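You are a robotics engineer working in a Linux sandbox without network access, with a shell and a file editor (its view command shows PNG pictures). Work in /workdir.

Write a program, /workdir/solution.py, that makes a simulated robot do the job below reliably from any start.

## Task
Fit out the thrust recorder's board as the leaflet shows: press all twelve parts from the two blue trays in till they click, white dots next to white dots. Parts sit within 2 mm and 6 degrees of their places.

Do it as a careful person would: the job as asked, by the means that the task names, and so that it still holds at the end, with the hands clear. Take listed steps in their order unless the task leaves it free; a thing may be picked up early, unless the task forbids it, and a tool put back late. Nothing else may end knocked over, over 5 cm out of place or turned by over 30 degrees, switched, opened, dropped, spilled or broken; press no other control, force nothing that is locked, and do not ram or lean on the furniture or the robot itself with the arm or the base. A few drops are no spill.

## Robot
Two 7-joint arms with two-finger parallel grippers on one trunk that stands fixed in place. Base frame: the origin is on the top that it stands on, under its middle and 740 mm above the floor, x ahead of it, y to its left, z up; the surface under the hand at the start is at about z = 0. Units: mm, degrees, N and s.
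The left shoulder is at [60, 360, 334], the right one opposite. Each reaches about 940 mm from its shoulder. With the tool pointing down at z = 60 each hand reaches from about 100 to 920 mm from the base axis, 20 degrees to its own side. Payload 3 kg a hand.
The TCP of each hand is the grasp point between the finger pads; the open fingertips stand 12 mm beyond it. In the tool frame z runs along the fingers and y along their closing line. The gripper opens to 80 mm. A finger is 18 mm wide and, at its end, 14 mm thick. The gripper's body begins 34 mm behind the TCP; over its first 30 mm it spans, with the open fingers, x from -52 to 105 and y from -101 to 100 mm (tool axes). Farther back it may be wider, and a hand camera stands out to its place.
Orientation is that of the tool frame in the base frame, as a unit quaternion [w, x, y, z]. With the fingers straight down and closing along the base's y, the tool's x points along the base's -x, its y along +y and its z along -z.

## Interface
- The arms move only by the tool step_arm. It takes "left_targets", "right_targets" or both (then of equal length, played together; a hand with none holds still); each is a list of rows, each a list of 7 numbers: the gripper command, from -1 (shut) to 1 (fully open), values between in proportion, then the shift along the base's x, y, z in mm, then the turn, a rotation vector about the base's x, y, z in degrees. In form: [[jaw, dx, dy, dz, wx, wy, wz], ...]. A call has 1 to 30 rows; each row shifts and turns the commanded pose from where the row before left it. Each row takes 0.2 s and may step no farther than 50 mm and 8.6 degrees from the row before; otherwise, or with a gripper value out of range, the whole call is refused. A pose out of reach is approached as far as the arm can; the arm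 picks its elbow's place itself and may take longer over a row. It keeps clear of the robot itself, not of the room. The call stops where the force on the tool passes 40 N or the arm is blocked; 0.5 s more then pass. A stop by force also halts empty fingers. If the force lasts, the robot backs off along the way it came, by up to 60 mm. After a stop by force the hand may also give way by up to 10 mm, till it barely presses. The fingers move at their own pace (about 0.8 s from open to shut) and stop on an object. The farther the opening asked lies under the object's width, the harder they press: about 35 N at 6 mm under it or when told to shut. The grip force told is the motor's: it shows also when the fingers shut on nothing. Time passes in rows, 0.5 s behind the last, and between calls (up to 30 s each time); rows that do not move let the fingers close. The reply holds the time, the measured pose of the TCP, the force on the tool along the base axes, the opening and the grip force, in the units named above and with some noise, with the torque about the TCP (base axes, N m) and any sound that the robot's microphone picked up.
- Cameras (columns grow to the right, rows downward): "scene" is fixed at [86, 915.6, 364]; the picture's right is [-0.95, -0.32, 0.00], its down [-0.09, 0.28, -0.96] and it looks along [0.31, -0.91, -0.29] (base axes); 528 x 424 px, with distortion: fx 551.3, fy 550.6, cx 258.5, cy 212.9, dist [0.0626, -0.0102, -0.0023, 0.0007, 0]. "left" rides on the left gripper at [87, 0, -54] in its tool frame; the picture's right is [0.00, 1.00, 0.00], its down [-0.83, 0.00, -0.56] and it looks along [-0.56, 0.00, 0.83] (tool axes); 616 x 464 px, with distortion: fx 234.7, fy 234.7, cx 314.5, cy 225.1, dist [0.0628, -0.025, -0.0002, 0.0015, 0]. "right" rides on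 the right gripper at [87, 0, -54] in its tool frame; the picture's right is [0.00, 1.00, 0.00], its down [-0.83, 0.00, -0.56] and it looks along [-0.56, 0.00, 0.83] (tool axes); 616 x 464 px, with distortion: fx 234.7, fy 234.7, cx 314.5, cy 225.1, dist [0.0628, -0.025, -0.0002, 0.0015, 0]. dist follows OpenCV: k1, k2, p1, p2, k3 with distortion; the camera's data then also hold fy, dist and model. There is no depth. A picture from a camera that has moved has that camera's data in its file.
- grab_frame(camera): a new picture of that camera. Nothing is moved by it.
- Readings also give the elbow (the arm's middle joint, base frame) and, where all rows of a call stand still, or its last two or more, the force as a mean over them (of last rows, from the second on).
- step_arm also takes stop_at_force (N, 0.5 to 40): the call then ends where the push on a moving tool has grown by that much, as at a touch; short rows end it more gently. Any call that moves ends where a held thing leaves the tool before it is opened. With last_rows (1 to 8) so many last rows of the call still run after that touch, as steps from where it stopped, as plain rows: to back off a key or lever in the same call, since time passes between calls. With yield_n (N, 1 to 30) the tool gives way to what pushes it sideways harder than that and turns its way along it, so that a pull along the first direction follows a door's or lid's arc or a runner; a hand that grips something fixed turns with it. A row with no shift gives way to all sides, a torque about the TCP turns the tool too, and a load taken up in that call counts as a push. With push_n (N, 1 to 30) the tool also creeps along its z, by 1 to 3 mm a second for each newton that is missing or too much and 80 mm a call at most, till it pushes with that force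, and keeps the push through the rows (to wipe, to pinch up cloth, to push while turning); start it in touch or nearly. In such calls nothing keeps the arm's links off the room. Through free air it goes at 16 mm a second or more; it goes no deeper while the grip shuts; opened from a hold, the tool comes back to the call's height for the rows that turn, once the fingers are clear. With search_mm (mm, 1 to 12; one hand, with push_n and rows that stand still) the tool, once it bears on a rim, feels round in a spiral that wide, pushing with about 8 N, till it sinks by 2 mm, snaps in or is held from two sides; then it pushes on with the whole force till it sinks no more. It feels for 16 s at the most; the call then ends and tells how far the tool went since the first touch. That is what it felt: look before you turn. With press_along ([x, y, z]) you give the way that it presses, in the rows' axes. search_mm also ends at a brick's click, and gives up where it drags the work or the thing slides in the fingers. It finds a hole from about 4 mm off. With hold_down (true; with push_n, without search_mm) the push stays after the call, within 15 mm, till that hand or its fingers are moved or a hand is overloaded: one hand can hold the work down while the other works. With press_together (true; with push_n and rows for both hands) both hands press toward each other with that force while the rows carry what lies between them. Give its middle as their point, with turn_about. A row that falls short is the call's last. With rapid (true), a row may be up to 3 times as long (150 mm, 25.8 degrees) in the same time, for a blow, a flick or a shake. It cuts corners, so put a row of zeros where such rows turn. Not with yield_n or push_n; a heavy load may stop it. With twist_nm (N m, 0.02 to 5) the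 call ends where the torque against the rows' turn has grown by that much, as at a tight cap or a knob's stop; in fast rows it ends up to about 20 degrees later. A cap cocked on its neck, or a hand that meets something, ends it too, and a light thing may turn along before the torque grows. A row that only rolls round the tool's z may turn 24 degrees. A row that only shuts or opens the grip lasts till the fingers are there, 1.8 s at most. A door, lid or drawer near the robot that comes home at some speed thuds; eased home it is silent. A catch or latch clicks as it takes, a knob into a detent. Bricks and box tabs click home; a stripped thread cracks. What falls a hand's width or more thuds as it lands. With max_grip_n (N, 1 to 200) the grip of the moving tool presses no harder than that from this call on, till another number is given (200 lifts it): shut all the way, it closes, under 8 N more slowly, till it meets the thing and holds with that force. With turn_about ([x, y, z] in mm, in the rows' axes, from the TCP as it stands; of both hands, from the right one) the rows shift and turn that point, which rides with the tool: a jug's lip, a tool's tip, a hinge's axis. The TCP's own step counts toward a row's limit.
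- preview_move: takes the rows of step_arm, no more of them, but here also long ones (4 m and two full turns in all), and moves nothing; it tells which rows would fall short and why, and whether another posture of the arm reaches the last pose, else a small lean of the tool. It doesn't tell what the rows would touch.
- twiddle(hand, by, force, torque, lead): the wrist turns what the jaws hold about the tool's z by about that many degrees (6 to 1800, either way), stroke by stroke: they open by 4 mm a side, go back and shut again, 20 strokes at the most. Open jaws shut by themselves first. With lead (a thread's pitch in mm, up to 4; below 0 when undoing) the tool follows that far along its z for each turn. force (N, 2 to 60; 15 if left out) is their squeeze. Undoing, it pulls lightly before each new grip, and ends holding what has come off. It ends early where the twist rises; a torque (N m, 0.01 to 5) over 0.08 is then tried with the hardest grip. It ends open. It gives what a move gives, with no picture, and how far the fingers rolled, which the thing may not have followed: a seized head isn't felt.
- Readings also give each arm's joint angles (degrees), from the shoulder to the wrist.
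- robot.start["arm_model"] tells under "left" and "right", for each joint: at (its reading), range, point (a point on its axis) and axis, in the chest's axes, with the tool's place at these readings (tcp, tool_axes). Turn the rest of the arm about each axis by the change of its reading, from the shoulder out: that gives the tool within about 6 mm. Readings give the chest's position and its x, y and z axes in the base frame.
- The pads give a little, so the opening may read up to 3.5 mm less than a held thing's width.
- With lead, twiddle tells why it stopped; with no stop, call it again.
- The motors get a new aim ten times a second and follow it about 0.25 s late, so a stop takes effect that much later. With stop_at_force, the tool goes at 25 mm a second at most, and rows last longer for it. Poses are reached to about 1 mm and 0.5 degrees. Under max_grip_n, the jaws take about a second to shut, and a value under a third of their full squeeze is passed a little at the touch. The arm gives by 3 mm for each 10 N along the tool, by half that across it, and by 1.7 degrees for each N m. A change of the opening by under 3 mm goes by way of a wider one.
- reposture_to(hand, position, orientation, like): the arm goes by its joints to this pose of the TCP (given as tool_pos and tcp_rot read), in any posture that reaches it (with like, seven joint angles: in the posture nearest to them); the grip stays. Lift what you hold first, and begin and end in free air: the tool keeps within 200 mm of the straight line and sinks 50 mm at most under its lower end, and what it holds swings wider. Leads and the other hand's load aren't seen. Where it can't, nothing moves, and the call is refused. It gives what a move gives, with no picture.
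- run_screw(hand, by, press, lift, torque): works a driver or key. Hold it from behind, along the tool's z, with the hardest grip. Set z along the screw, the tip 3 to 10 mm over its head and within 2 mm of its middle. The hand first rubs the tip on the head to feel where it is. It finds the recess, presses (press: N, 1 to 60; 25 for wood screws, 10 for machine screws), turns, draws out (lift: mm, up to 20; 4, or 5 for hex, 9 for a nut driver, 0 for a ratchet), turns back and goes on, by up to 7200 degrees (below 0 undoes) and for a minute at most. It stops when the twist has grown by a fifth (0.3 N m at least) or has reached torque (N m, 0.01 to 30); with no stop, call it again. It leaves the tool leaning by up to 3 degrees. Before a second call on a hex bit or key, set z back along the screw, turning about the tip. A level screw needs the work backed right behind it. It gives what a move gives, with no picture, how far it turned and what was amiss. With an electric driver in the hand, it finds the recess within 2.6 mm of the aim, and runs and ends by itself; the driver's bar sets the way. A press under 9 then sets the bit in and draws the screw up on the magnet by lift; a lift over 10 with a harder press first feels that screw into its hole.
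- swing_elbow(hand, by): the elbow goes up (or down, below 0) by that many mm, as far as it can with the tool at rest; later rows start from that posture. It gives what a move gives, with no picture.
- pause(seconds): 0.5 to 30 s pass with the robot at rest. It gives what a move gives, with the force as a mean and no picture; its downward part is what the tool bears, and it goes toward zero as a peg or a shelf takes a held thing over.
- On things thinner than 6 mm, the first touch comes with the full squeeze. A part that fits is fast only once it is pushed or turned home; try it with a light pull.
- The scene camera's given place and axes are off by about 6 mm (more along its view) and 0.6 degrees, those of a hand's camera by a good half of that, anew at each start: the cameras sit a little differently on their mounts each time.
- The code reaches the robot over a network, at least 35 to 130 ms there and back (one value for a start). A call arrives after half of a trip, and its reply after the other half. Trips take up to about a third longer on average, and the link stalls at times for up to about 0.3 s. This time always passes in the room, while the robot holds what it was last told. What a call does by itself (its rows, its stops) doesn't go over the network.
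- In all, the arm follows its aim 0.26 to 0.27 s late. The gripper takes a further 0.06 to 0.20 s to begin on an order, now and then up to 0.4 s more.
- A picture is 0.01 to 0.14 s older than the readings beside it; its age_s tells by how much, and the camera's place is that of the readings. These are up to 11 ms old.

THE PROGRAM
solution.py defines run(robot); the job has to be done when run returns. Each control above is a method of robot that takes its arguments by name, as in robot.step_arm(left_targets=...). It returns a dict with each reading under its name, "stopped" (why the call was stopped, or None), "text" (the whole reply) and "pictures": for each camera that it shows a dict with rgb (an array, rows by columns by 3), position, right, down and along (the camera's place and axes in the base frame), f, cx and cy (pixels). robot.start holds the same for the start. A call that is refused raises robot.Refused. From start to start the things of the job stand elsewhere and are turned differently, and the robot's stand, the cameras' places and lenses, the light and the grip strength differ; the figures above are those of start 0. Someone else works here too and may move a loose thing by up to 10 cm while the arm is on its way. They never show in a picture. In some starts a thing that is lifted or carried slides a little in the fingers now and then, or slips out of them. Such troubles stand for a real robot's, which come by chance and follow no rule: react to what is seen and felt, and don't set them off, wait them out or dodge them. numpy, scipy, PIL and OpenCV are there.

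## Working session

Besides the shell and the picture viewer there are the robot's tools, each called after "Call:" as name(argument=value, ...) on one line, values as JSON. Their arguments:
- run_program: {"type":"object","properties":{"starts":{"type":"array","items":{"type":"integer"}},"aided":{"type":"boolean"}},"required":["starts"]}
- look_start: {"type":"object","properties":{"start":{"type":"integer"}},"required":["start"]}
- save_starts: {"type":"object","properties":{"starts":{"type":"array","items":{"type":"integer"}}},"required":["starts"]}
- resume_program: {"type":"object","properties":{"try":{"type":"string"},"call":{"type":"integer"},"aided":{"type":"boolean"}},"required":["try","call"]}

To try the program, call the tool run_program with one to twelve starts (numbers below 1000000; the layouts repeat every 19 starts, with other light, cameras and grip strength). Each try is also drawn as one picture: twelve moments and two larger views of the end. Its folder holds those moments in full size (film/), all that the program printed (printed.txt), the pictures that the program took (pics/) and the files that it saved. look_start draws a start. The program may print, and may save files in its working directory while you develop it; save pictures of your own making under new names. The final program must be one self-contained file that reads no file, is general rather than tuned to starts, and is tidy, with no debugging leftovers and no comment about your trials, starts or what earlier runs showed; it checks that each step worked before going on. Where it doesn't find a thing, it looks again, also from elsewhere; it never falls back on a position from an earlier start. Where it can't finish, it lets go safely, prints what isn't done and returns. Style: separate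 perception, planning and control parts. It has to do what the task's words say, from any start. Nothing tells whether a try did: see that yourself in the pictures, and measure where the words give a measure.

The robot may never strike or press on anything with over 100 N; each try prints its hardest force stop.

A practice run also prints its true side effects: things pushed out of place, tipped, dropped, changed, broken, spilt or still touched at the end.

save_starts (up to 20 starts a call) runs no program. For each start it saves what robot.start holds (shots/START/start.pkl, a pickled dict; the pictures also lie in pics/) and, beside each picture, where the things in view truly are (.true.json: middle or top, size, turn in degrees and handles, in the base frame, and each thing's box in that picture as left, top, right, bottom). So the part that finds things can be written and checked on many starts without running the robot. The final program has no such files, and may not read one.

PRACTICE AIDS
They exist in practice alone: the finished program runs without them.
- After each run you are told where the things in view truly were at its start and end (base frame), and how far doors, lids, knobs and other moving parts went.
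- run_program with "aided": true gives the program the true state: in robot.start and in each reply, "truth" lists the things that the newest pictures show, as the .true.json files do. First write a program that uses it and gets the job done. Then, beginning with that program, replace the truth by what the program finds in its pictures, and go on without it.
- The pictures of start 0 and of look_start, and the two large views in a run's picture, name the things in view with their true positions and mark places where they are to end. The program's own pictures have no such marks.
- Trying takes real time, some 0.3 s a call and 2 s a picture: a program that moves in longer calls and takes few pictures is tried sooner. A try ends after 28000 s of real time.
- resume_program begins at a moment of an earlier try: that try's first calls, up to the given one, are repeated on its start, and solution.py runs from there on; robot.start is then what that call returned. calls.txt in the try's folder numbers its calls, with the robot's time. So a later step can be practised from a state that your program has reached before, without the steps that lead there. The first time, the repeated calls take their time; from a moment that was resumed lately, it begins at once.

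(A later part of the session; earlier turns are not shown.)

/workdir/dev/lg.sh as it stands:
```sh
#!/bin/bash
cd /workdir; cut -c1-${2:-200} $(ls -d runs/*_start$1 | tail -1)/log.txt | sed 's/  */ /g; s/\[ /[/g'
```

Call:
run_program(starts=[116,117,118,120,123,124,125,126,127,128,130,131], aided=true)

```text
start 116: the program ran to its end; ended at 1551 s after 1135 calls; force stops 1, the hardest at 40 N; side effects: none; picture: runs/023_start116/film.png
truly, at the start (base frame, mm): recorder carrier board middle [354.0, 6.0, 18.0], turned -91.0 degrees; blue processor module middle [161.0, 285.0, 6.0], turned 35.0 degrees; green amplifier module middle [416.0, 196.0, 9.0], turned 74.0 degrees; green amplifier module middle [308.0, -190.0, 9.0], turned 138.0 degrees; red current module middle [240.0, -232.0, 6.0], turned 94.0 degrees; purple clock module middle [305.0, 403.0, 6.0], turned 153.0 degrees; teal display module middle [528.0, 277.0, 6.0], turned -166.0 degrees; orange relay middle [418.0, -348.0, 14.0], turned -87.0 degrees; black buzzer middle [456.0, 8.0, 8.0], turned -149.0 degrees; yellow fuse middle [365.0, -180.0, 6.0], turned 140.0 degrees; green terminal plug middle [219.0, -121.0, 6.0], turned -125.0 degrees; green terminal plug middle [226.0, -54.0, 6.0], turned -45.0 degrees; silver menu knob middle [475.0, -127.0, 8.0], turned -106.0 degrees; thrust recorder leaflet middle [615.0, -10.0, 133.0], turned -90.0 degrees; blue parts tray middle [361.0, -268.0, 7.0], turned -90.0 degrees; blue module tray middle [365.0, 245.0, 7.0], turned -90.0 degrees
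truly, at the end (base frame, mm): recorder carrier board middle [354.0, 6.0, 18.0], turned -91.0 degrees; blue processor module middle [355.0, 73.0, 27.0], turned -90.0 degrees; green amplifier module middle [398.0, 28.0, 25.0], turned -90.0 degrees; green amplifier module middle [399.0, 73.0, 26.0], turned -91.0 degrees; red current module middle [398.0, -19.0, 26.0], turned -91.0 degrees; purple clock module middle [354.0, 20.0, 26.0], turned -91.0 degrees; teal display module middle [311.0, 66.0, 25.0], turned -91.0 degrees; orange relay middle [354.0, -24.0, 30.0], turned -91.0 degrees; black buzzer middle [310.0, 13.0, 27.0], turned -91.0 degrees; yellow fuse middle [397.0, -65.0, 28.0], turned 89.0 degrees; green terminal plug middle [309.0, -68.0, 30.0], turned -91.0 degrees; green terminal plug middle [353.0, -68.0, 30.0], turned -91.0 degrees; silver menu knob middle [310.0, -26.0, 32.0], turned -74.0 degrees
FUSE: the left hand met something before the fuse
POWER: the left hand did not get where it was sent (stopped in row 3 (right hand): the force on the tool passed its limit at 40 N (the readings are from after the stop); the commanded pose is now the measured one)
all twelve parts are in

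start 117: the program ran to its end; ended at 1903 s after 1355 calls; force stops 1, the hardest at 40 N; side effects: none; picture: runs/023_start117/film.png
truly, at the start (base frame, mm): recorder carrier board middle [338.0, -72.0, 18.0], turned -84.0 degrees; blue processor module middle [395.0, 181.0, 10.0], turned 170.0 degrees; green amplifier module middle [234.0, 228.0, 9.0], turned -22.0 degrees; green amplifier module middle [198.0, -191.0, 5.0], turned 54.0 degrees; red current module middle [265.0, -320.0, 10.0], turned 71.0 degrees; purple clock module middle [177.0, -41.0, 6.0], turned -10.0 degrees; teal display module middle [196.0, 45.0, 6.0], turned -4.0 degrees; orange relay middle [202.0, -82.0, 10.0], turned -176.0 degrees; black buzzer middle [412.0, 235.0, 12.0], turned 136.0 degrees; yellow fuse middle [268.0, -440.0, 9.0], turned -127.0 degrees; green terminal plug middle [171.0, -12.0, 6.0], turned 7.0 degrees; green terminal plug middle [308.0, 211.0, 10.0], turned 18.0 degrees; silver menu knob middle [266.0, -394.0, 12.0], turned -158.0 degrees; thrust recorder leaflet middle [560.0, -58.0, 133.0], turned -89.0 degrees; blue parts tray middle [315.0, -315.0, 7.0], turned -90.0 degrees; yellow duster middle [291.0, -644.0, 17.0]
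truly, at the end (base frame, mm): recorder carrier board middle [338.0, -73.0, 18.0], turned -84.0 degrees; blue processor module middle [331.0, -7.0, 26.0], turned -83.0 degrees; green amplifier module middle [374.0, 0.0, 25.0], turned -83.0 degrees; green amplifier module middle [379.0, -46.0, 25.0], turned -84.0 degrees; red current module middle [385.0, -92.0, 26.0], turned -83.0 degrees; purple clock module middle [337.0, -58.0, 26.0], turned -83.0 degrees; teal display module middle [196.0, 45.0, 6.0], turned -4.0 degrees; orange relay middle [342.0, -103.0, 30.0], turned -83.0 degrees; black buzzer middle [413.0, 237.0, 10.0], turned 142.0 degrees; yellow fuse middle [390.0, -137.0, 28.0], turned -84.0 degrees; green terminal plug middle [171.0, -12.0, 6.0], turned 7.0 degrees; green terminal plug middle [310.0, 210.0, 10.0], turned 18.0 degrees; silver menu knob middle [266.0, -394.0, 12.0], turned -158.0 degrees; blue module tray middle [317.0, 195.0, 7.0], turned -90.0 degrees; teal junior t-shirt middle [316.0, 499.0, 38.0]; white laundry tub middle [310.0, 510.0, 35.0], turned 0.0 degrees
FUSE: the right hand did not get where it was sent (stopped in row 4 (right hand): the arm was blocked (arm near the robot's body); the commanded pose is now the measured one)
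FUSE: the right hand met something before the fuse
FUSE: the right hand met something before the fuse
FUSE: the right hand met something before the fuse
FUSE: the right hand met something before the fuse
FUSE: the right hand met something before the fuse
FUSE: the right hand met something before the fuse
FUSE: the right hand met something before the fuse

start 118: the program ran to its end; ended at 1900 s after 1261 calls; force stops 7, the hardest at 44 N; side effects: none; picture: runs/023_start118/film.png
truly, at the start (base frame, mm): recorder carrier board middle [365.0, 40.0, 18.0], turned -90.0 degrees; blue processor module middle [193.0, 234.0, 6.0], turned -140.0 degrees; green amplifier module middle [268.0, 385.0, 9.0], turned 90.0 degrees; green amplifier module middle [487.0, -297.0, 5.0], turned 93.0 degrees; red current module middle [408.0, -275.0, 10.0], turned 164.0 degrees; purple clock module middle [298.0, 264.0, 12.0], turned -40.0 degrees; teal display module middle [432.0, 220.0, 10.0], turned -65.0 degrees; orange relay middle [467.0, 128.0, 10.0], turned 34.0 degrees; black buzzer middle [380.0, 173.0, 8.0], turned 66.0 degrees; yellow fuse middle [398.0, -165.0, 6.0], turned 75.0 degrees; green terminal plug middle [389.0, -341.0, 6.0], turned -3.0 degrees; green terminal plug middle [253.0, 146.0, 6.0], turned -97.0 degrees; silver menu knob middle [223.0, -264.0, 8.0], turned 90.0 degrees; thrust recorder leaflet middle [606.0, 19.0, 133.0], turned -90.0 degrees; blue parts tray middle [365.0, -215.0, 7.0], turned -90.0 degrees; yellow duster middle [341.0, -544.0, 17.0]
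truly, at the end (base frame, mm): recorder carrier board middle [365.0, 40.0, 18.0], turned -90.0 degrees; blue processor module middle [193.0, 234.0, 6.0], turned -140.0 degrees; green amplifier module middle [409.0, 108.0, 25.0], turned -90.0 degrees; green amplifier module middle [409.0, 62.0, 26.0], turned -90.0 degrees; red current module middle [409.0, 16.0, 26.0], turned -89.0 degrees; purple clock module middle [249.0, 46.0, 6.0], turned -177.0 degrees; teal display module middle [532.0, 23.0, 16.0], turned 133.0 degrees; orange relay middle [467.0, 128.0, 10.0], turned 34.0 degrees; black buzzer middle [380.0, 173.0, 8.0], turned 66.0 degrees; yellow fuse middle [409.0, -30.0, 28.0], turned 90.0 degrees; green terminal plug middle [253.0, 146.0, 6.0], turned -97.0 degrees; blue module tray middle [451.0, -7.0, 34.0], turned -180.0 degrees; blue parts tray middle [365.0, -215.0, 7.0], turned -90.0 degrees; thrust recorder leaflet middle [654.0, 1.0, 133.0], turned -90.0 degrees
CLOCK: the clock module could not be lined up with its socket
CLOCK: the left hand did not get where it was sent (stopped in row 5 (left hand): the force on the tool passed its limit at 41 N (the readings are from after the stop); the commanded pose is now the measured one)
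CLOCK: the left hand did not get where it was sent (stopped in row 5 (left hand): the force on the tool passed its limit at 43 N (the readings are from after the stop); the commanded pose is now the measured one)
CLOCK: the left hand did not get where it was sent (stopped in row 5 (left hand): the force on the tool passed its limit at 40 N (the readings are from after the stop); the commanded pose is now the measured one)
CLOCK: the left hand did not get where it was sent (stopped in row 5 (left hand): the force on the tool passed its limit at 40 N (the readings are from after the stop); the commanded pose is now the measured one)
CLOCK: the left hand did not get where it was sent (stopped in row 2 (left hand): the force on the tool passed its limit at 44 N (the readings are from after the stop); the commanded pose is now the measured one)
CLOCK: the left hand did not get where it was sent (stopped in row 5 (left hand): the force on the tool passed its limit at 42 N (the readings are from after the stop); the commanded pose is now the measured one)
CLOCK: the fingers met something above the clock module

start 120: the program ran to its end; ended at 512 s after 385 calls; force stops 0; side effects: log fuse is still touched; picture: runs/023_start120/film.png
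truly, at the start (base frame, mm): recorder carrier board middle [258.0, 40.0, 18.0], turned -92.0 degrees; blue processor module middle [342.0, 212.0, 10.0], turned 28.0 degrees; green amplifier module middle [422.0, 415.0, 5.0], turned 135.0 degrees; green amplifier module middle [465.0, -221.0, 5.0], turned 131.0 degrees; red current module middle [264.0, -127.0, 10.0], turned -14.0 degrees; purple clock module middle [384.0, 134.0, 6.0], turned 87.0 degrees; teal display module middle [322.0, 295.0, 10.0], turned 153.0 degrees; orange relay middle [389.0, -79.0, 10.0], turned 137.0 degrees; black buzzer middle [412.0, 332.0, 8.0], turned 88.0 degrees; yellow fuse middle [231.0, -296.0, 6.0], turned 124.0 degrees; green terminal plug middle [321.0, -176.0, 10.0], turned 11.0 degrees; green terminal plug middle [231.0, 351.0, 10.0], turned 153.0 degrees; silver menu knob middle [339.0, -312.0, 12.0], turned 57.0 degrees; thrust recorder leaflet middle [515.0, 40.0, 133.0], turned -90.0 degrees; blue parts tray middle [265.0, -215.0, 7.0], turned -90.0 degrees; blue module tray middle [265.0, 295.0, 7.0], turned -90.0 degrees
truly, at the end (base frame, mm): recorder carrier board middle [258.0, 40.0, 18.0], turned -92.0 degrees; blue processor module middle [342.0, 212.0, 10.0], turned 28.0 degrees; green amplifier module middle [303.0, 60.0, 25.0], turned -93.0 degrees; green amplifier module middle [305.0, 107.0, 25.0], turned -92.0 degrees; red current module middle [263.0, -127.0, 10.0], turned -14.0 degrees; purple clock module middle [384.0, 134.0, 6.0], turned 87.0 degrees; teal display module middle [322.0, 295.0, 10.0], turned 153.0 degrees; orange relay middle [389.0, -79.0, 10.0], turned 137.0 degrees; black buzzer middle [412.0, 332.0, 8.0], turned 88.0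 degrees; yellow fuse middle [303.0, -31.0, 59.0], turned 87.0 degrees; green terminal plug middle [320.0, -177.0, 10.0], turned 11.0 degrees; green terminal plug middle [231.0, 351.0, 10.0], turned 153.0 degrees; silver menu knob middle [338.0, -312.0, 12.0], turned 57.0 degrees; blue parts tray middle [264.0, -215.0, 7.0], turned -90.0 degrees; thrust recorder leaflet middle [515.0, 40.0, 133.0], turned -90.0 degrees; blue module tray middle [265.0, 295.0, 7.0], turned -90.0 degrees
FUSE: the fuse does not go in as it is held
FUSE: there is no room to put the fuse down
FUSE: there is no room to put the fuse down
FUSE: there is no room to put the fuse down
FUSE: there is no room to put the fuse down
FUSE: there is no room to put the fuse down
FUSE: there is no room to put the fuse down
FUSE: there is no room to put the fuse down
FUSE: there is no room to put the fuse down
giving up on FUSE
while letting go: there is no room to put the fuse down
while letting go: there is no room to put the fuse down
while letting go: there is no room to put the fuse down
not done: FUSE, CURRENT, CLOCK, CPU, RELAY, BUZZER, DISPLAY, MOTOR, POWER, MENU

start 123: the program ran to its end; ended at 1903 s after 1446 calls; force stops 0; side effects: none; picture: runs/023_start123/film.png
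truly, at the start (base frame, mm): recorder carrier board middle [324.0, 48.0, 18.0], turned -93.0 degrees; blue processor module middle [389.0, 264.0, 10.0], turned 24.0 degrees; green amplifier module middle [210.0, 145.0, 5.0], turned 47.0 degrees; green amplifier module middle [238.0, -195.0, 9.0], turned -129.0 degrees; red current module middle [167.0, -28.0, 6.0], turned 2.0 degrees; purple clock module middle [156.0, 301.0, 6.0], turned 87.0 degrees; teal display module middle [140.0, 188.0, 6.0], turned 164.0 degrees; orange relay middle [455.0, -254.0, 10.0], turned 107.0 degrees; black buzzer middle [253.0, 336.0, 12.0], turned -71.0 degrees; yellow fuse middle [195.0, -255.0, 9.0], turned -14.0 degrees; green terminal plug middle [337.0, -345.0, 6.0], turned 88.0 degrees; green terminal plug middle [313.0, 351.0, 10.0], turned 139.0 degrees; silver menu knob middle [312.0, -172.0, 12.0], turned -167.0 degrees; thrust recorder leaflet middle [558.0, 70.0, 133.0], turned -92.0 degrees; yellow duster middle [291.0, -544.0, 17.0]; blue parts tray middle [315.0, -215.0, 7.0], turned -90.0 degrees
truly, at the end (base frame, mm): recorder carrier board middle [324.0, 48.0, 18.0], turned -93.0 degrees; blue processor module middle [327.0, 114.0, 26.0], turned -92.0 degrees; green amplifier module middle [371.0, 115.0, 25.0], turned -92.0 degrees; purple clock module middle [325.0, 62.0, 26.0], turned -92.0 degrees; teal display module middle [283.0, 111.0, 26.0], turned -93.0 degrees; orange relay middle [323.0, 19.0, 30.0], turned -93.0 degrees; black buzzer middle [281.0, 56.0, 27.0], turned -93.0 degrees; green terminal plug middle [337.0, -345.0, 6.0], turned 88.0 degrees; green terminal plug middle [313.0, 351.0, 10.0], turned 139.0 degrees; blue module tray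 middle [315.0, 295.0, 7.0], turned -90.0 degrees; teal junior t-shirt middle [316.0, 599.0, 38.0]; white laundry tub middle [310.0, 610.0, 35.0], turned 0.0 degrees; thrust recorder leaflet middle [558.0, 70.0, 133.0], turned -92.0 degrees
FUSE: the fuse is no longer where it was
FUSE: the right hand met something before the fuse
FUSE: the right hand met something before the fuse
FUSE: the fuse does not go in as it is held
FUSE: the fuse does not go in as it is held

start 124: the program ran to its end; ended at 788 s after 551 calls; force stops 0; side effects: none; picture: runs/023_start124/film.png
truly, at the start (base frame, mm): recorder carrier board middle [392.0, -9.0, 18.0], turned -87.0 degrees; blue processor module middle [210.0, 83.0, 6.0], turned 123.0 degrees; green amplifier module middle [256.0, 26.0, 5.0], turned -88.0 degrees; green amplifier module middle [387.0, -354.0, 9.0], turned 147.0 degrees; red current module middle [358.0, -215.0, 10.0], turned 84.0 degrees; purple clock module middle [395.0, 249.0, 10.0], turned -103.0 degrees; teal display module middle [516.0, 289.0, 6.0], turned -28.0 degrees; orange relay middle [289.0, -264.0, 14.0], turned -21.0 degrees; yellow fuse middle [216.0, -194.0, 9.0], turned 10.0 degrees; green terminal plug middle [233.0, -230.0, 6.0], turned -146.0 degrees; green terminal plug middle [275.0, 239.0, 10.0], turned 96.0 degrees; silver menu knob middle [325.0, -172.0, 12.0], turned -168.0 degrees; thrust recorder leaflet middle [615.0, 25.0, 133.0], turned -92.0 degrees; blue parts tray middle [365.0, -265.0, 7.0], turned -90.0 degrees; blue module tray middle [365.0, 245.0, 7.0], turned -90.0 degrees; yellow duster middle [341.0, -594.0, 17.0]
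truly, at the end (base frame, mm): recorder carrier board middle [423.0, -31.0, 18.0], turned -88.0 degrees; blue processor module middle [210.0, 83.0, 6.0], turned 123.0 degrees; green amplifier module middle [467.0, -8.0, 25.0], turned -87.0 degrees; green amplifier module middle [465.0, 38.0, 25.0], turned -87.0 degrees; red current module middle [358.0, -215.0, 10.0], turned 84.0 degrees; purple clock module middle [395.0, 249.0, 10.0], turned -103.0 degrees; teal display module middle [516.0, 289.0, 6.0], turned -28.0 degrees; orange relay middle [289.0, -264.0, 14.0], turned -21.0 degrees; black buzzer middle [293.0, 339.0, 12.0], turned 67.0 degrees; yellow fuse middle [250.0, -106.0, 9.0], turned 92.0 degrees; green terminal plug middle [233.0, -230.0, 6.0], turned -146.0 degrees; green terminal plug middle [275.0, 239.0, 10.0], turned 96.0 degrees; silver menu knob middle [325.0, -172.0, 12.0], turned -168.0 degrees
giving up on FUSE
not done: FUSE, CURRENT, CLOCK, CPU, RELAY, BUZZER, DISPLAY, MOTOR, POWER, MENU

start 125: the program ran to its end; ended at 1902 s after 1394 calls; force stops 1, the hardest at 40 N; side effects: none; picture: runs/023_start125/film.png
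truly, at the start (base frame, mm): recorder carrier board middle [313.0, 88.0, 18.0], turned -92.0 degrees; blue processor module middle [325.0, 411.0, 10.0], turned -158.0 degrees; green amplifier module middle [243.0, 422.0, 9.0], turned 65.0 degrees; green amplifier module middle [60.0, -192.0, 5.0], turned 71.0 degrees; red current module middle [387.0, -150.0, 10.0], turned 100.0 degrees; purple clock module middle [424.0, 28.0, 6.0], turned 169.0 degrees; teal display module middle [158.0, 220.0, 6.0], turned 66.0 degrees; orange relay middle [161.0, -2.0, 10.0], turned -154.0 degrees; yellow fuse middle [309.0, -83.0, 6.0], turned 160.0 degrees; green terminal plug middle [462.0, -171.0, 6.0], turned -114.0 degrees; green terminal plug middle [286.0, 350.0, 10.0], turned -63.0 degrees; silver menu knob middle [368.0, -108.0, 12.0], turned 82.0 degrees; thrust recorder leaflet middle [562.0, 87.0, 133.0], turned -89.0 degrees; blue parts tray middle [315.0, -165.0, 7.0], turned -90.0 degrees; blue module tray middle [315.0, 345.0, 7.0], turned -90.0 degrees; yellow duster middle [291.0, -494.0, 17.0]
truly, at the end (base frame, mm): recorder carrier board middle [313.0, 88.0, 18.0], turned -92.0 degrees; blue processor module middle [315.0, 153.0, 26.0], turned -91.0 degrees; green amplifier module middle [359.0, 154.0, 25.0], turned -91.0 degrees; green amplifier module middle [357.0, 109.0, 25.0], turned -91.0 degrees; red current module middle [356.0, 63.0, 26.0], turned -91.0 degrees; purple clock module middle [313.0, 102.0, 26.0], turned -92.0 degrees; teal display module middle [158.0, 220.0, 6.0], turned 66.0 degrees; orange relay middle [312.0, 58.0, 30.0], turned -91.0 degrees; black buzzer middle [269.0, 95.0, 27.0], turned -106.0 degrees; yellow fuse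 middle [355.0, 16.0, 28.0], turned 88.0 degrees; green terminal plug middle [462.0, -171.0, 6.0], turned -114.0 degrees; green terminal plug middle [286.0, 350.0, 10.0], turned -63.0 degrees; silver menu knob middle [368.0, -108.0, 12.0], turned 82.0 degrees; blue parts tray middle [315.0, -165.0, 7.0], turned -90.0 degrees; thrust recorder leaflet middle [562.0, 87.0, 133.0], turned -89.0 degrees; yellow duster middle [291.0, -494.0, 17.0]
BUZZER: the buzzer has gone in askew
BUZZER: no buzzer is to be seen
BUZZER: no buzzer is to be seen
BUZZER: no buzzer is to be seen
BUZZER: no buzzer is to be seen
BUZZER: no buzzer is to be seen
BUZZER: no buzzer is to be seen
BUZZER: no buzzer is to be seen
BUZZER: no buzzer is to be seen

start 126: the program ran to its end; ended at 1342 s after 981 calls; force stops 0; side effects: none; picture: runs/023_start126/film.png
truly, at the start (base frame, mm): recorder carrier board middle [379.0, -60.0, 18.0], turned -87.0 degrees; blue processor module middle [340.0, 277.0, 10.0], turned 41.0 degrees; green amplifier module middle [254.0, -50.0, 5.0], turned 2.0 degrees; green amplifier module middle [390.0, -381.0, 9.0], turned -17.0 degrees; red current module middle [571.0, -309.0, 6.0], turned 3.0 degrees; purple clock module middle [165.0, 105.0, 6.0], turned -167.0 degrees; teal display module middle [156.0, 231.0, 6.0], turned -88.0 degrees; orange relay middle [408.0, -224.0, 14.0], turned -169.0 degrees; black buzzer middle [487.0, 4.0, 8.0], turned -170.0 degrees; yellow fuse middle [243.0, -396.0, 9.0], turned -174.0 degrees; green terminal plug middle [404.0, -293.0, 10.0], turned 31.0 degrees; green terminal plug middle [282.0, 216.0, 10.0], turned -32.0 degrees; silver menu knob middle [137.0, -212.0, 8.0],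 turned -4.0 degrees; thrust recorder leaflet middle [615.0, -60.0, 133.0], turned -90.0 degrees; blue parts tray middle [365.0, -315.0, 7.0], turned -90.0 degrees; yellow duster middle [341.0, -644.0, 17.0]
truly, at the end (base frame, mm): recorder carrier board middle [379.0, -60.0, 18.0], turned -87.0 degrees; blue processor module middle [375.0, 6.0, 26.0], turned -87.0 degrees; green amplifier module middle [422.0, -36.0, 25.0], turned -87.0 degrees; green amplifier module middle [419.0, 10.0, 25.0], turned -87.0 degrees; red current module middle [424.0, -82.0, 26.0], turned -87.0 degrees; purple clock module middle [378.0, -46.0, 26.0], turned -87.0 degrees; teal display module middle [332.0, -2.0, 25.0], turned -87.0 degrees; orange relay middle [380.0, -90.0, 30.0], turned -86.0 degrees; black buzzer middle [335.0, -57.0, 27.0], turned -87.0 degrees; yellow fuse middle [426.0, -128.0, 28.0], turned -87.0 degrees; green terminal plug middle [339.0, -137.0, 30.0], turned -88.0 degrees; green terminal plug middle [383.0, -134.0, 30.0], turned -87.0 degrees; silver menu knob middle [337.0, -95.0, 32.0], turned 18.0 degrees
DISPLAY: the display slipped out of the right hand
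DISPLAY: the right hand did not get where it was sent (stopped in row 1 (right hand): the held thing left the tool; the commanded pose is now the measured one)
all twelve parts are in

start 127: the program ran to its end; ended at 1901 s after 1379 calls; force stops 1, the hardest at 40 N; side effects: none; picture: runs/023_start127/film.png
truly, at the start (base frame, mm): recorder carrier board middle [326.0, -45.0, 18.0], turned -89.0 degrees; blue processor module middle [338.0, 108.0, 10.0], turned -147.0 degrees; green amplifier module middle [189.0, -50.0, 5.0], turned -96.0 degrees; green amplifier module middle [328.0, -192.0, 5.0], turned 1.0 degrees; red current module middle [387.0, -283.0, 10.0], turned 39.0 degrees; purple clock module middle [237.0, 351.0, 6.0], turned -58.0 degrees; teal display module middle [279.0, 112.0, 10.0], turned 90.0 degrees; orange relay middle [297.0, -324.0, 14.0], turned 8.0 degrees; black buzzer middle [236.0, 112.0, 12.0], turned 99.0 degrees; yellow fuse middle [447.0, -176.0, 9.0], turned 0.0 degrees; green terminal plug middle [207.0, -374.0, 6.0], turned -178.0 degrees; green terminal plug middle [263.0, 220.0, 10.0], turned 67.0 degrees; silver menu knob middle [392.0, -399.0, 12.0], turned 103.0 degrees; thrust recorder leaflet middle [565.0, -60.0, 133.0], turned -90.0 degrees; blue parts tray middle [326.0, -319.0, 7.0], turned -88.0 degrees; blue module tray middle [315.0, 195.0, 7.0], turned -90.0 degrees
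truly, at the end (base frame, mm): recorder carrier board middle [326.0, -45.0, 18.0], turned -89.0 degrees; blue processor module middle [324.0, 21.0, 26.0], turned -89.0 degrees; green amplifier module middle [369.0, -22.0, 25.0], turned -89.0 degrees; green amplifier module middle [368.0, 24.0, 26.0], turned -88.0 degrees; red current module middle [370.0, -68.0, 26.0], turned -90.0 degrees; purple clock module middle [325.0, -31.0, 30.0], turned -89.0 degrees; teal display module middle [281.0, 14.0, 25.0], turned -89.0 degrees; orange relay middle [326.0, -75.0, 30.0], turned -89.0 degrees; black buzzer middle [282.0, -40.0, 27.0], turned -88.0 degrees; yellow fuse middle [371.0, -114.0, 28.0], turned 91.0 degrees; green terminal plug middle [283.0, -119.0, 30.0], turned -89.0 degrees; green terminal plug middle [327.0, -119.0, 30.0], turned -90.0 degrees; silver menu knob middle [282.0, -79.0, 32.0], turned 153.0 degrees; thrust recorder leaflet middle [565.0, -60.0, 133.0], turned -90.0 degrees; blue module tray middle [315.0, 195.0, 7.0], turned -90.0 degrees
POWER: the terminal plug is no longer where it was
POWER: the terminal plug is no longer where it was
MENU: the knob has not stayed in its socket
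MENU: no knob is to be seen
MENU: no knob is to be seen
MENU: no knob is to be seen

start 128: the program ran to its end; ended at 1220 s after 860 calls; force stops 0; side effects: none; picture: runs/023_start128/film.png
truly, at the start (base frame, mm): recorder carrier board middle [365.0, 90.0, 18.0], turned -90.0 degrees; blue processor module middle [207.0, 152.0, 6.0], turned -99.0 degrees; green amplifier module middle [373.0, 344.0, 9.0], turned 22.0 degrees; green amplifier module middle [504.0, -206.0, 5.0], turned 8.0 degrees; red current module middle [368.0, -128.0, 10.0], turned -92.0 degrees; purple clock module middle [201.0, 102.0, 6.0], turned -2.0 degrees; teal display module middle [429.0, 369.0, 10.0], turned 6.0 degrees; orange relay middle [179.0, 2.0, 10.0], turned -33.0 degrees; yellow fuse middle [472.0, 53.0, 9.0], turned -3.0 degrees; green terminal plug middle [471.0, 129.0, 6.0], turned -28.0 degrees; green terminal plug middle [471.0, 177.0, 6.0], turned 65.0 degrees; silver menu knob middle [221.0, -15.0, 8.0], turned -135.0 degrees; thrust recorder leaflet middle [606.0, 78.0, 133.0], turned -90.0 degrees; blue parts tray middle [365.0, -165.0, 7.0], turned -90.0 degrees; blue module tray middle [365.0, 345.0, 7.0], turned -90.0 degrees
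truly, at the end (base frame, mm): recorder carrier board middle [315.0, 102.0, 18.0], turned -90.0 degrees; blue processor module middle [315.0, 169.0, 26.0], turned -89.0 degrees; green amplifier module middle [359.0, 170.0, 25.0], turned -89.0 degrees; green amplifier module middle [359.0, 124.0, 25.0], turned -90.0 degrees; red current module middle [360.0, 79.0, 26.0], turned -90.0 degrees; purple clock module middle [315.0, 116.0, 26.0], turned -90.0 degrees; teal display module middle [271.0, 162.0, 25.0], turned -90.0 degrees; orange relay middle [316.0, 72.0, 30.0], turned -89.0 degrees; black buzzer middle [271.0, 108.0, 27.0], turned -92.0 degrees; yellow fuse middle [360.0, 33.0, 28.0], turned 90.0 degrees; green terminal plug middle [272.0, 28.0, 30.0], turned -89.0 degrees; green terminal plug middle [316.0, 29.0, 30.0], turned -90.0 degrees; silver menu knob middle [272.0, 69.0, 32.0], turned -140.0 degrees
all twelve parts are in

start 130: the program ran to its end; ended at 1604 s after 1149 calls; force stops 0; side effects: none; picture: runs/023_start130/film.png
truly, at the start (base frame, mm): recorder carrier board middle [306.0, 101.0, 18.0], turned -87.0 degrees; blue processor module middle [254.0, 330.0, 10.0], turned -45.0 degrees; green amplifier module middle [143.0, 195.0, 5.0], turned -95.0 degrees; green amplifier module middle [219.0, -250.0, 9.0], turned -139.0 degrees; red current module middle [223.0, -84.0, 10.0], turned -3.0 degrees; purple clock module middle [392.0, 433.0, 10.0], turned -46.0 degrees; teal display module middle [258.0, 263.0, 10.0], turned 156.0 degrees; orange relay middle [271.0, -46.0, 10.0], turned 6.0 degrees; black buzzer middle [413.0, 177.0, 8.0], turned 115.0 degrees; yellow fuse middle [185.0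, 33.0, 9.0], turned -97.0 degrees; green terminal plug middle [406.0, 33.0, 6.0], turned 124.0 degrees; green terminal plug middle [357.0, 289.0, 10.0], turned -61.0 degrees; silver menu knob middle [375.0, -143.0, 12.0], turned 23.0 degrees; thrust recorder leaflet middle [567.0, 77.0, 133.0], turned -89.0 degrees; blue module tray middle [315.0, 345.0, 7.0], turned -90.0 degrees; blue parts tray middle [311.0, -167.0, 7.0], turned -92.0 degrees
truly, at the end (base frame, mm): recorder carrier board middle [306.0, 101.0, 18.0], turned -87.0 degrees; blue processor module middle [302.0, 167.0, 27.0], turned -87.0 degrees; green amplifier module middle [349.0, 126.0, 25.0], turned -87.0 degrees; green amplifier module middle [346.0, 171.0, 26.0], turned -87.0 degrees; red current module middle [351.0, 79.0, 26.0], turned -87.0 degrees; purple clock module middle [305.0, 115.0, 26.0], turned -87.0 degrees; teal display module middle [259.0, 159.0, 26.0], turned -87.0 degrees; orange relay middle [308.0, 72.0, 30.0], turned -87.0 degrees; black buzzer middle [262.0, 105.0, 27.0], turned -87.0 degrees; yellow fuse middle [354.0, 33.0, 28.0], turned -87.0 degrees; green terminal plug middle [266.0, 25.0, 30.0], turned -86.0 degrees; green terminal plug middle [310.0, 28.0, 30.0], turned -87.0 degrees; silver menu knob middle [264.0, 66.0, 32.0], turned 58.0 degrees
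CLOCK: the right hand did not get a proper hold of the clock module
all twelve parts are in

start 131: the program ran to its end; ended at 1625 s after 1130 calls; force stops 0; side effects: none; picture: runs/023_start131/film.png
truly, at the start (base frame, mm): recorder carrier board middle [292.0, -79.0, 18.0], turned -159.0 degrees; blue processor module middle [305.0, 287.0, 10.0], turned -21.0 degrees; green amplifier module middle [378.0, 119.0, 9.0], turned 142.0 degrees; green amplifier module middle [287.0, -230.0, 9.0], turned 167.0 degrees; red current module middle [225.0, -392.0, 10.0], turned -142.0 degrees; purple clock module middle [306.0, 246.0, 10.0], turned -176.0 degrees; teal display module middle [184.0, 85.0, 6.0], turned 66.0 degrees; orange relay middle [404.0, -459.0, 10.0], turned -151.0 degrees; black buzzer middle [263.0, 181.0, 12.0], turned 11.0 degrees; yellow fuse middle [442.0, -211.0, 9.0], turned -24.0 degrees; green terminal plug middle [324.0, -441.0, 6.0], turned 94.0 degrees; green terminal plug middle [426.0, 72.0, 6.0], turned 28.0 degrees; silver menu knob middle [237.0, -223.0, 12.0], turned -92.0 degrees; thrust recorder leaflet middle [565.0, -60.0, 133.0], turned -90.0 degrees; yellow duster middle [291.0, -644.0, 17.0]; blue parts tray middle [315.0, -315.0, 7.0], turned -90.0 degrees
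truly, at the end (base frame, mm): recorder carrier board middle [292.0, -79.0, 18.0], turned -159.0 degrees; blue processor module middle [354.0, -56.0, 26.0], turned -159.0 degrees; green amplifier module middle [371.0, -96.0, 25.0], turned -159.0 degrees; green amplifier module middle [328.0, -113.0, 26.0], turned -159.0 degrees; red current module middle [285.0, -129.0, 26.0], turned -159.0 degrees; purple clock module middle [305.0, -74.0, 26.0], turned -159.0 degrees; teal display module middle [333.0, -17.0, 25.0], turned -159.0 degrees; orange relay middle [264.0, -90.0, 30.0], turned -159.0 degrees; black buzzer middle [282.0, -36.0, 27.0], turned -159.0 degrees; yellow fuse middle [242.0, -145.0, 28.0], turned -159.0 degrees; green terminal plug middle [222.0, -105.0, 30.0], turned -160.0 degrees; green terminal plug middle [207.0, -64.0, 30.0], turned -159.0 degrees; silver menu knob middle [245.0, -50.0, 32.0], turned -79.0 degrees
all twelve parts are in
```

```bash
cd /workdir; dev/lg.sh 117 200 | sed -n '/===== FUSE/,/===== CURRENT/p' | grep -v "swing \[\|follow_board\|^ *rela\|note_all" | head -60
```

```text
 229 ===== FUSE t=337 cpu=92
 239 recognise 1v fuse [268.2 -439.6 11.9] y53 up[-0. 0. 1.] low3.3 s4.7 m0.21 TRUE d[0.2 0.4 2.9] dyaw -180 tilt 0 
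 242 recognise 2v fuse [268.5 -439.7 8.3] y53 up[0. -0. 1.] low-0.3 s3.8 m0.25 TRUE d[0.5 0.3 -0.7] dyaw 180 tilt 0 
 242 recognise 2v knob [266.2 -394.8 12. ] y-12 up[-0. 0. 1.] low4.7 s1.6 m0.88 TRUE d[0.2 -0.8 -0. ] dyaw 146 tilt 0 (5s)
 245 stop row 4 (right hand): the arm was blocked (arm near the robot's body)
 245 !!! SETBACK in try_travel the right hand did not get where it was sent (stopped in row 4 (right hand): the arm was blocked (arm near the robot's body); the commanded pose is now the measured one)
 250 make_safe done 
 283 ===== FUSE t=401 cpu=117
 291 recognise 1v fuse [267.7 -439.6 15.8] y53 up[-0. 0. 1.] low7.2 s4.5 m0.26 TRUE d[-0.3 0.4 6.8] dyaw -180 tilt 0 
 294 recognise 2v fuse [268.3 -439.6 8.6] y53 up[0. -0. 1.] low-0.0 s3.9 m0.26 TRUE d[0.3 0.4 -0.4] dyaw 180 tilt 0 
 294 recognise 2v knob [266.1 -395.2 12.5] y-2 up[0. -0. 1.] low5.2 s1.6 m0.87 TRUE d[0.1 -1.2 0.5] dyaw 156 tilt 0 
 303 pick left [264.9 -444.1 21.8] y-127 t22 in part [-5.6 0. 21.5] open 13 cost 4.1
 304 refit 1v [0.3 0.3 -0.1 1.6] s2.5 TRUE d[0.7 0.7 -0.2] dyaw -179 tilt 0 
 310 ease_in short -0.4 off [1.2 -0.4 -0. ] F [0.3 0.3 0.2] 
 312 grip w 4.0/5.0 F [0.3 0.3 -0.1] 
 317 REFUSED reposture_to it found no way there; nothing moved
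 319 REFUSED reposture_to it found no way there; nothing moved
 324 fit_grip [-0. 0.2 -0.1 0. -0. 0.1] marks [0, 0] TRUE d[1.2 -0. -0.5] dyaw 180 tilt 1 
 326 stop row 7 (left hand): TOUCH
 328 put_down [311. 134. 13.] 
 328 ===== FUSE t=483 cpu=127
 333 recognise 1v fuse [313.2 132.9 6.5] y-83 up[-0. 1. 0.] low4.0 s3.3 m0.41 TRUE d[0.2 -0.1 0.5] dyaw 0 tilt 87 
 336 recognise 2v fuse [313.2 133. 6.6] y-82 up[-0. 1. 0.] low4.1 s3.3 m0.37 TRUE d[0.2 0. 0.6] dyaw 1 tilt 87 
 343 pick left [320.4 134. 17.2] y-172 t0 in part [0. 10.4 1.3] open 27 cost 0.0
 344 refit 3v [-0.1 0. 0.1 0. ] s3.8 TRUE d[0.1 0. 0.9] dyaw 1 tilt 87 
 347 ease_in short 0.3 off [0.5 -0.4 -0.3] F [0.2 -0.5 -0.1] 
 349 grip w 17.0/19.0 F [-0.6 -0.5 -0.3] 
 350 hand_over [400. 0. 140.] [400. -16.9 156.9] y90 t45
 357 fit_grip [-0. -0.1 -6.1 -0.1 0.1 -1.3] marks [0, 0] TRUE d[0.8 0.3 -6.6] dyaw 1 tilt 42 
 367 fit_offered [0.2 6. -2.3 2. 2.5 -0.1] facing 0 dot 0 TRUE d[0.8 11. 1.6] dyaw 1 tilt 42 
 371 stop row 3 (right hand): TOUCH (hand on the other arm)
 372 ease_in short 5.2 off [0.7 0.2 -5.2] F [0.5 1. 0. ] 
 372 !!! SETBACK in hand_over the right hand met something before the fuse
 380 fit_grip [0. 0.4 5.9 -0. -0.1 0.3] marks [0, 0] TRUE d[0.1 -0.2 -0.5] dyaw 2 tilt 87 
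 382 stop row 5 (left hand): TOUCH
 384 put_down [331. 134. 7.] 
 390 make_safe done 
 423 ===== FUSE t=602 cpu=149
 428 recognise 1v fuse [330.1 133.6 12.1] y5 up[0. 1. 0.] low9.6 s3.6 m0.39 TRUE d[0.1 -0.4 6.1] dyaw 0 tilt 87 
 431 recognise 2v fuse [329.8 134.3 6.1] y5 up[0. 1. 0.] low3.6 s1.7 m0.42 TRUE d[-0.2 0.3 0.1] dyaw 0 tilt 87 
 442 pick left [329.2 141.6 17.1] y-85 t0 in part [0. 10.4 1.3] open 27 cost 0.0
 443 refit 1v [0.3 -0.4 0. -0.2] s2.3 TRUE d[0.1 -0.1 0.7] dyaw 0 tilt 87 
 449 ease_in short 0.4 off [-0.3 0.3 -0.4] F [-0.1 -0.3 -0.6] 
 451 grip w 17.2/19.0 F [0.8 -0.7 -1.1] 
 452 hand_over [400. 0. 140.] [400. -16.9 156.9] y90 t45
 459 fit_grip [-0. -0.1 -6.1 -0. 0.1 -1.4] marks [0, 0] TRUE d[-0.3 0.5 -6.5] dyaw 1 tilt 42 
 468 fit_offered [0.4 6. -2.4 -6.8 0.7 1.6] facing 0 dot 0 TRUE d[1.1 11.1 3. ] dyaw 3 tilt 42 
 471 stop row 3 (right hand): TOUCH (hand on the other arm)
 472 ease_in short 6.3 off [-0.1 1.8 -6.3] F [-0.4 -0.2 0.3] 
 472 !!! SETBACK in hand_over the right hand met something before the fuse
 480 fit_grip [0. 0.3 6. 0. -0.1 0.2] marks [0, 0] TRUE d[0.5 0.5 -0.8] dyaw 2 tilt 87 
 482 stop row 5 (left hand): TOUCH
 484 put_down [330. 134. 7.] 
 490 make_safe done 
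 525 ===== FUSE t=740 cpu=173
 530 recognise 1v fuse [329.5 133.5 8.9] y5 up[0. 1. 0.] low6.4 s3.9 m0.39 TRUE d[-0.5 0.5 2.9] dyaw -0 tilt 87 
 533 recognise 2v fuse [329.4 133.9 6.2] y5 up[0. 1. 0.] low3.7 s1.7 m0.41 TRUE d[-0.6 0.9 0.2] dyaw 0 tilt 87 
 545 pick left [328.7 141.1 17.1] y-85 t0 in part [0. 10.4 1.3] open 27 cost 0.0
 546 refit 1v [0.2 -0.3 0. -0. ] s2.6 TRUE d[-0.4 0.6 0.7] dyaw 0 tilt 87 
 552 ease_in short -1.0 off [-0.7 0.3 1. ] F [0.2 0. -0.4] 
```

```bash
cd /workdir; dev/lg.sh 123 200 | sed -n '/===== FUSE/,/===== CURRENT/p' | grep -v "swing \[\|follow_board\|^ *rela\|note_all" | head -80
```

```text
 236 ===== FUSE t=332 cpu=92
 246 recognise 1v fuse [195.2 -254.8 11.4] y166 up[0. 0. 1.] low2.8 s4.6 m0.27 TRUE d[0.2 0.2 2.4] dyaw 180 tilt 0 
 253 recognise 2v fuse [195.1 -254.8 9.3] y165 up[0. 0. 1.] low0.6 s3.0 m0.27 TRUE d[0.1 0.2 0.3] dyaw 179 tilt 0 
 260 pick left [194. -254.5 28.7] y-195 t33 in part [1.1 0. 28.4] open 13 cost 6.2
 261 refit 3v [-0.1 -0.2 -0. 0.2] s-1.6 TRUE d[0. 0. -0.1] dyaw 179 tilt 0 
 261 !!! SETBACK in confirm the fuse is no longer where it was
 267 make_safe done 
 300 ===== FUSE t=399 cpu=113
 308 recognise 1v fuse [195. -255. 9.7] y166 up[-0. 0. 1.] low1.1 s4.6 m0.20 TRUE d[-0. 0. 0.7] dyaw -180 tilt 0 
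 315 recognise 2v fuse [194.5 -255.6 8.6] y163 up[0.1 0.1 1. ] low-0.5 s3.4 m0.29 TRUE d[-0.5 -0.6 -0.4] dyaw 177 tilt 0 
 321 pick left [192.3 -252.8 26.2] y-16 t37 in part [4.1 -0. 25.7] open 13 cost 6.0
 322 refit 3v [-0. -0.3 -0.4 0.7] s4.5 TRUE d[-0.5 -0.8 -0.4] dyaw 178 tilt 0 
 325 ease_in short -0.8 off [-0.6 -0.1 0.6] F [0. 0.4 0. ] 
 327 grip w 4.5/5.0 F [-0.1 0.4 0.1] 
 334 fit_grip [-0.2 0.4 0.3 0.2 -0.1 -0.3] marks [0, 0] TRUE d[0.5 -0.1 0.5] dyaw 180 tilt 5 
 336 stop row 7 (left hand): TOUCH
 338 put_down [209. 14. 8.] 
 338 ===== FUSE t=459 cpu=119
 341 recognise 1v fuse [218.6 20.1 12.8] y48 up[-1. -0. 0.] low3.3 s2.5 m0.00 TRUE d[-4.4 -4.9 10.8] dyaw 90 tilt 87 
 344 recognise 2v fuse [223.7 24.8 2.6] y-41 up[-0. 1. 0.] low0.1 s2.3 m0.58 TRUE d[0.7 -0.2 0.6] dyaw 1 tilt 87 
 348 pick left [219.9 20.4 13. ] y-131 t0 in part [0. 10.4 14.4] open 27 cost 1.2
 349 refit 3v [-0.1 0.1 -0. -0.1] s3.8 TRUE d[0.6 -0.1 0.6] dyaw 1 tilt 87 
 353 ease_in short -0.0 off [-0.4 0.8 0. ] F [-0.1 -0.1 0. ] 
 355 grip w 18.1/19.0 F [0.5 0.7 0.2] 
 362 fit_grip [-0. 0.1 -0.2 0.1 -0.3 0. ] marks [0, 0] TRUE d[-0.2 -0.2 -0.4] dyaw -1 tilt 87 
 364 stop row 7 (left hand): TOUCH
 366 put_down [210. 14. 3.] 
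 366 ===== FUSE t=495 cpu=126
 372 recognise 1v fuse [210.3 13.6 0.8] y-47 up[0. 1. -0.] low-1.7 s3.5 m0.50 TRUE d[0.3 -0.4 -1.2] dyaw -0 tilt 87 
 378 recognise 2v fuse [210.3 13.8 1.9] y-47 up[0. 1. 0.] low-0.6 s3.4 m0.44 TRUE d[0.3 -0.2 -0.1] dyaw 0 tilt 87 
 378 recognise 2v current module [167. -28.4 6.5] y2 up[-0. -0. 1.] low0.2 s4.8 m0.34 TRUE d[0. -0.4 0.5] dyaw -0 tilt 0 
 384 pick left [215.6 18.8 12.8] y-137 t0 in part [0. 10.4 1.3] open 27 cost 0.0
 385 refit 3v [-0.2 0. -0.1 -0.5] s3.6 TRUE d[0.1 -0.2 0.3] dyaw -0 tilt 87 
 387 ease_in short 0.4 off [-0.2 0.9 -0.4] F [0. 0.4 -0.2] 
 389 grip w 17.2/19.0 F [-0.1 -0.4 0.1] 
 390 hand_over [400. 0. 140.] [400. -16.9 156.9] y90 t45
 396 fit_grip [-0. 0.5 -6.3 -0. 0. -1.1] marks [0, 0] TRUE d[-0.4 0.4 -6.1] dyaw 1 tilt 42 
 406 fit_offered [0.3 6.1 -1.6 3.9 1. 0.1] facing 0 dot 0 TRUE d[0.7 9.7 1.6] dyaw 2 tilt 42 
 411 stop row 3 (right hand): TOUCH (hand on the other arm)
 412 ease_in short 5.6 off [-0.5 -0. -5.6] F [-1.2 0.8 0.9] 
 412 !!! SETBACK in hand_over the right hand met something before the fuse
 420 fit_grip [-0. -0.5 5.5 0. -0. 0.5] marks [0, 0] TRUE d[0.1 0. -0.6] dyaw 1 tilt 87 
 422 stop row 5 (left hand): TOUCH
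 424 put_down [330. -266. 7.] 
 430 make_safe done 
 463 ===== FUSE t=607 cpu=151
 467 recognise 1v fuse [330.1 -265.4 6.4] y-49 up[0. 1. 0.] low3.9 s3.8 m0.44 TRUE d[0.1 0.6 0.4] dyaw 0 tilt 87 
 474 recognise 2v fuse [330.1 -265.4 6.3] y-49 up[-0. 1. 0.] low3.8 s3.9 m0.38 TRUE d[0.1 0.6 0.3] dyaw 0 tilt 87 
 485 pick left [335.5 -260.6 17. ] y-139 t0 in part [0. 10.4 1.3] open 27 cost 0.0
 486 refit 1v [0.3 -0.2 -0. 0. ] s3.6 TRUE d[0.4 0.4 0.6] dyaw 0 tilt 87 
 492 ease_in short 0.2 off [-0.4 -0.1 -0.2] F [-0.1 -0.5 -0.2] 
 494 grip w 17.0/19.0 F [1.2 -0.3 0.4] 
 495 hand_over [400. 0. 140.] [400. -16.9 156.9] y90 t45
 501 fit_grip [-0. 0.5 -6.3 -0. -0. -0.7] marks [0, 0] TRUE d[0.5 0.5 -6.4] dyaw 0 tilt 42 
 510 fit_offered [-0.1 6.2 -1.7 3. 2.3 0.4] facing 0 dot 0 TRUE d[0.7 10.7 1.1] dyaw 1 tilt 43 
 514 stop row 3 (right hand): TOUCH (hand on the other arm)
 515 ease_in short 6.5 off [-0.3 -0.3 -6.5] F [0.2 -0.2 -0.1] 
 515 !!! SETBACK in hand_over the right hand met something before the fuse
 523 fit_grip [-0. -0.5 5.8 0. -0.1 0.4] marks [0, 0] TRUE d[0.5 0.2 -0.7] dyaw 0 tilt 87 
 525 stop row 5 (left hand): TOUCH
 527 put_down [329. -266. 7.] 
 533 make_safe done 
 570 ===== FUSE t=742 cpu=175
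 574 recognise 1v fuse [328.5 -265.8 5.5] y-49 up[0. 1. 0.] low3.0 s3.3 m0.45 TRUE d[0.5 0.2 -0.5] dyaw -1 tilt 87 
 581 recognise 2v fuse [328.5 -265.7 6.4] y-48 up[0. 1. 0.] low3.9 s3.3 m0.42 TRUE d[0.5 0.3 0.4] dyaw -0 tilt 87 
 592 pick left [333.9 -260.9 17.1] y-138 t0 in part [0. 10.4 1.3] open 27 cost 0.0
 593 refit 1v [0.1 0.1 -0. -0.2] s4.0 TRUE d[0.6 0.3 0.7] dyaw -1 tilt 87 
 597 ease_in short -0.4 off [-0. 0.4 0.4] F [-0.7 0.1 -0.7] 
 599 grip w 17.2/19.0 F [0.3 -0.2 -0.6] 
 600 hand_over [400. 0. 140.] [400. -16.9 156.9] y90 t45
 606 fit_grip [-0. 0.6 -6.1 -0.1 0. -0.7] marks [0, 0] TRUE d[0.6 0.4 -6.4] dyaw 1 tilt 42 
 615 fit_offered [0.3 -6.2 1.7 -1.6 -0.9 -3.2] facing 0 dot 0 TRUE d[0.3 -1. 6. ] dyaw -3 tilt 42 
 619 ease_in short -0.4 off [-0.2 0.2 0.4] F [-0.5 0. -0.1] 
 621 grip w 18.0/19.0 F [-1.3 0.6 -0.1] 
 631 fit_grip [-0. 0. -3.6 -0. 0.1 0.2] marks [0, 0] TRUE d[-4.3 -0.5 -8.7] dyaw -1 tilt 2 
 634 fit_grip [-0. -0.1 -2. 0. 0. 0.1] marks [0, 0] TRUE d[-4.5 0.2 -10.5] dyaw -1 tilt 2 
 643 press False h8.5 [365.1 -23.3 37.8] y-182 t0 8.6/10 8.6/8 8.5/12 8.6/8 side [-0.5 -0.9] F [-0. 1.] 
 644 is_held_down False [3.1 -0.3 0.5] 
 648 fit_grip [-5. -0. 0. 0. 0.1 -0.1] marks [0, 0] TRUE d[-9.5 -0.6 -3.6] dyaw -0 tilt 1 
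 651 fit_grip [-5.1 -0.3 0. 0.1 -0.1 0.2] marks [0, 0] TRUE d[-14.2 -0.2 -3.7] dyaw -1 tilt 1 
```

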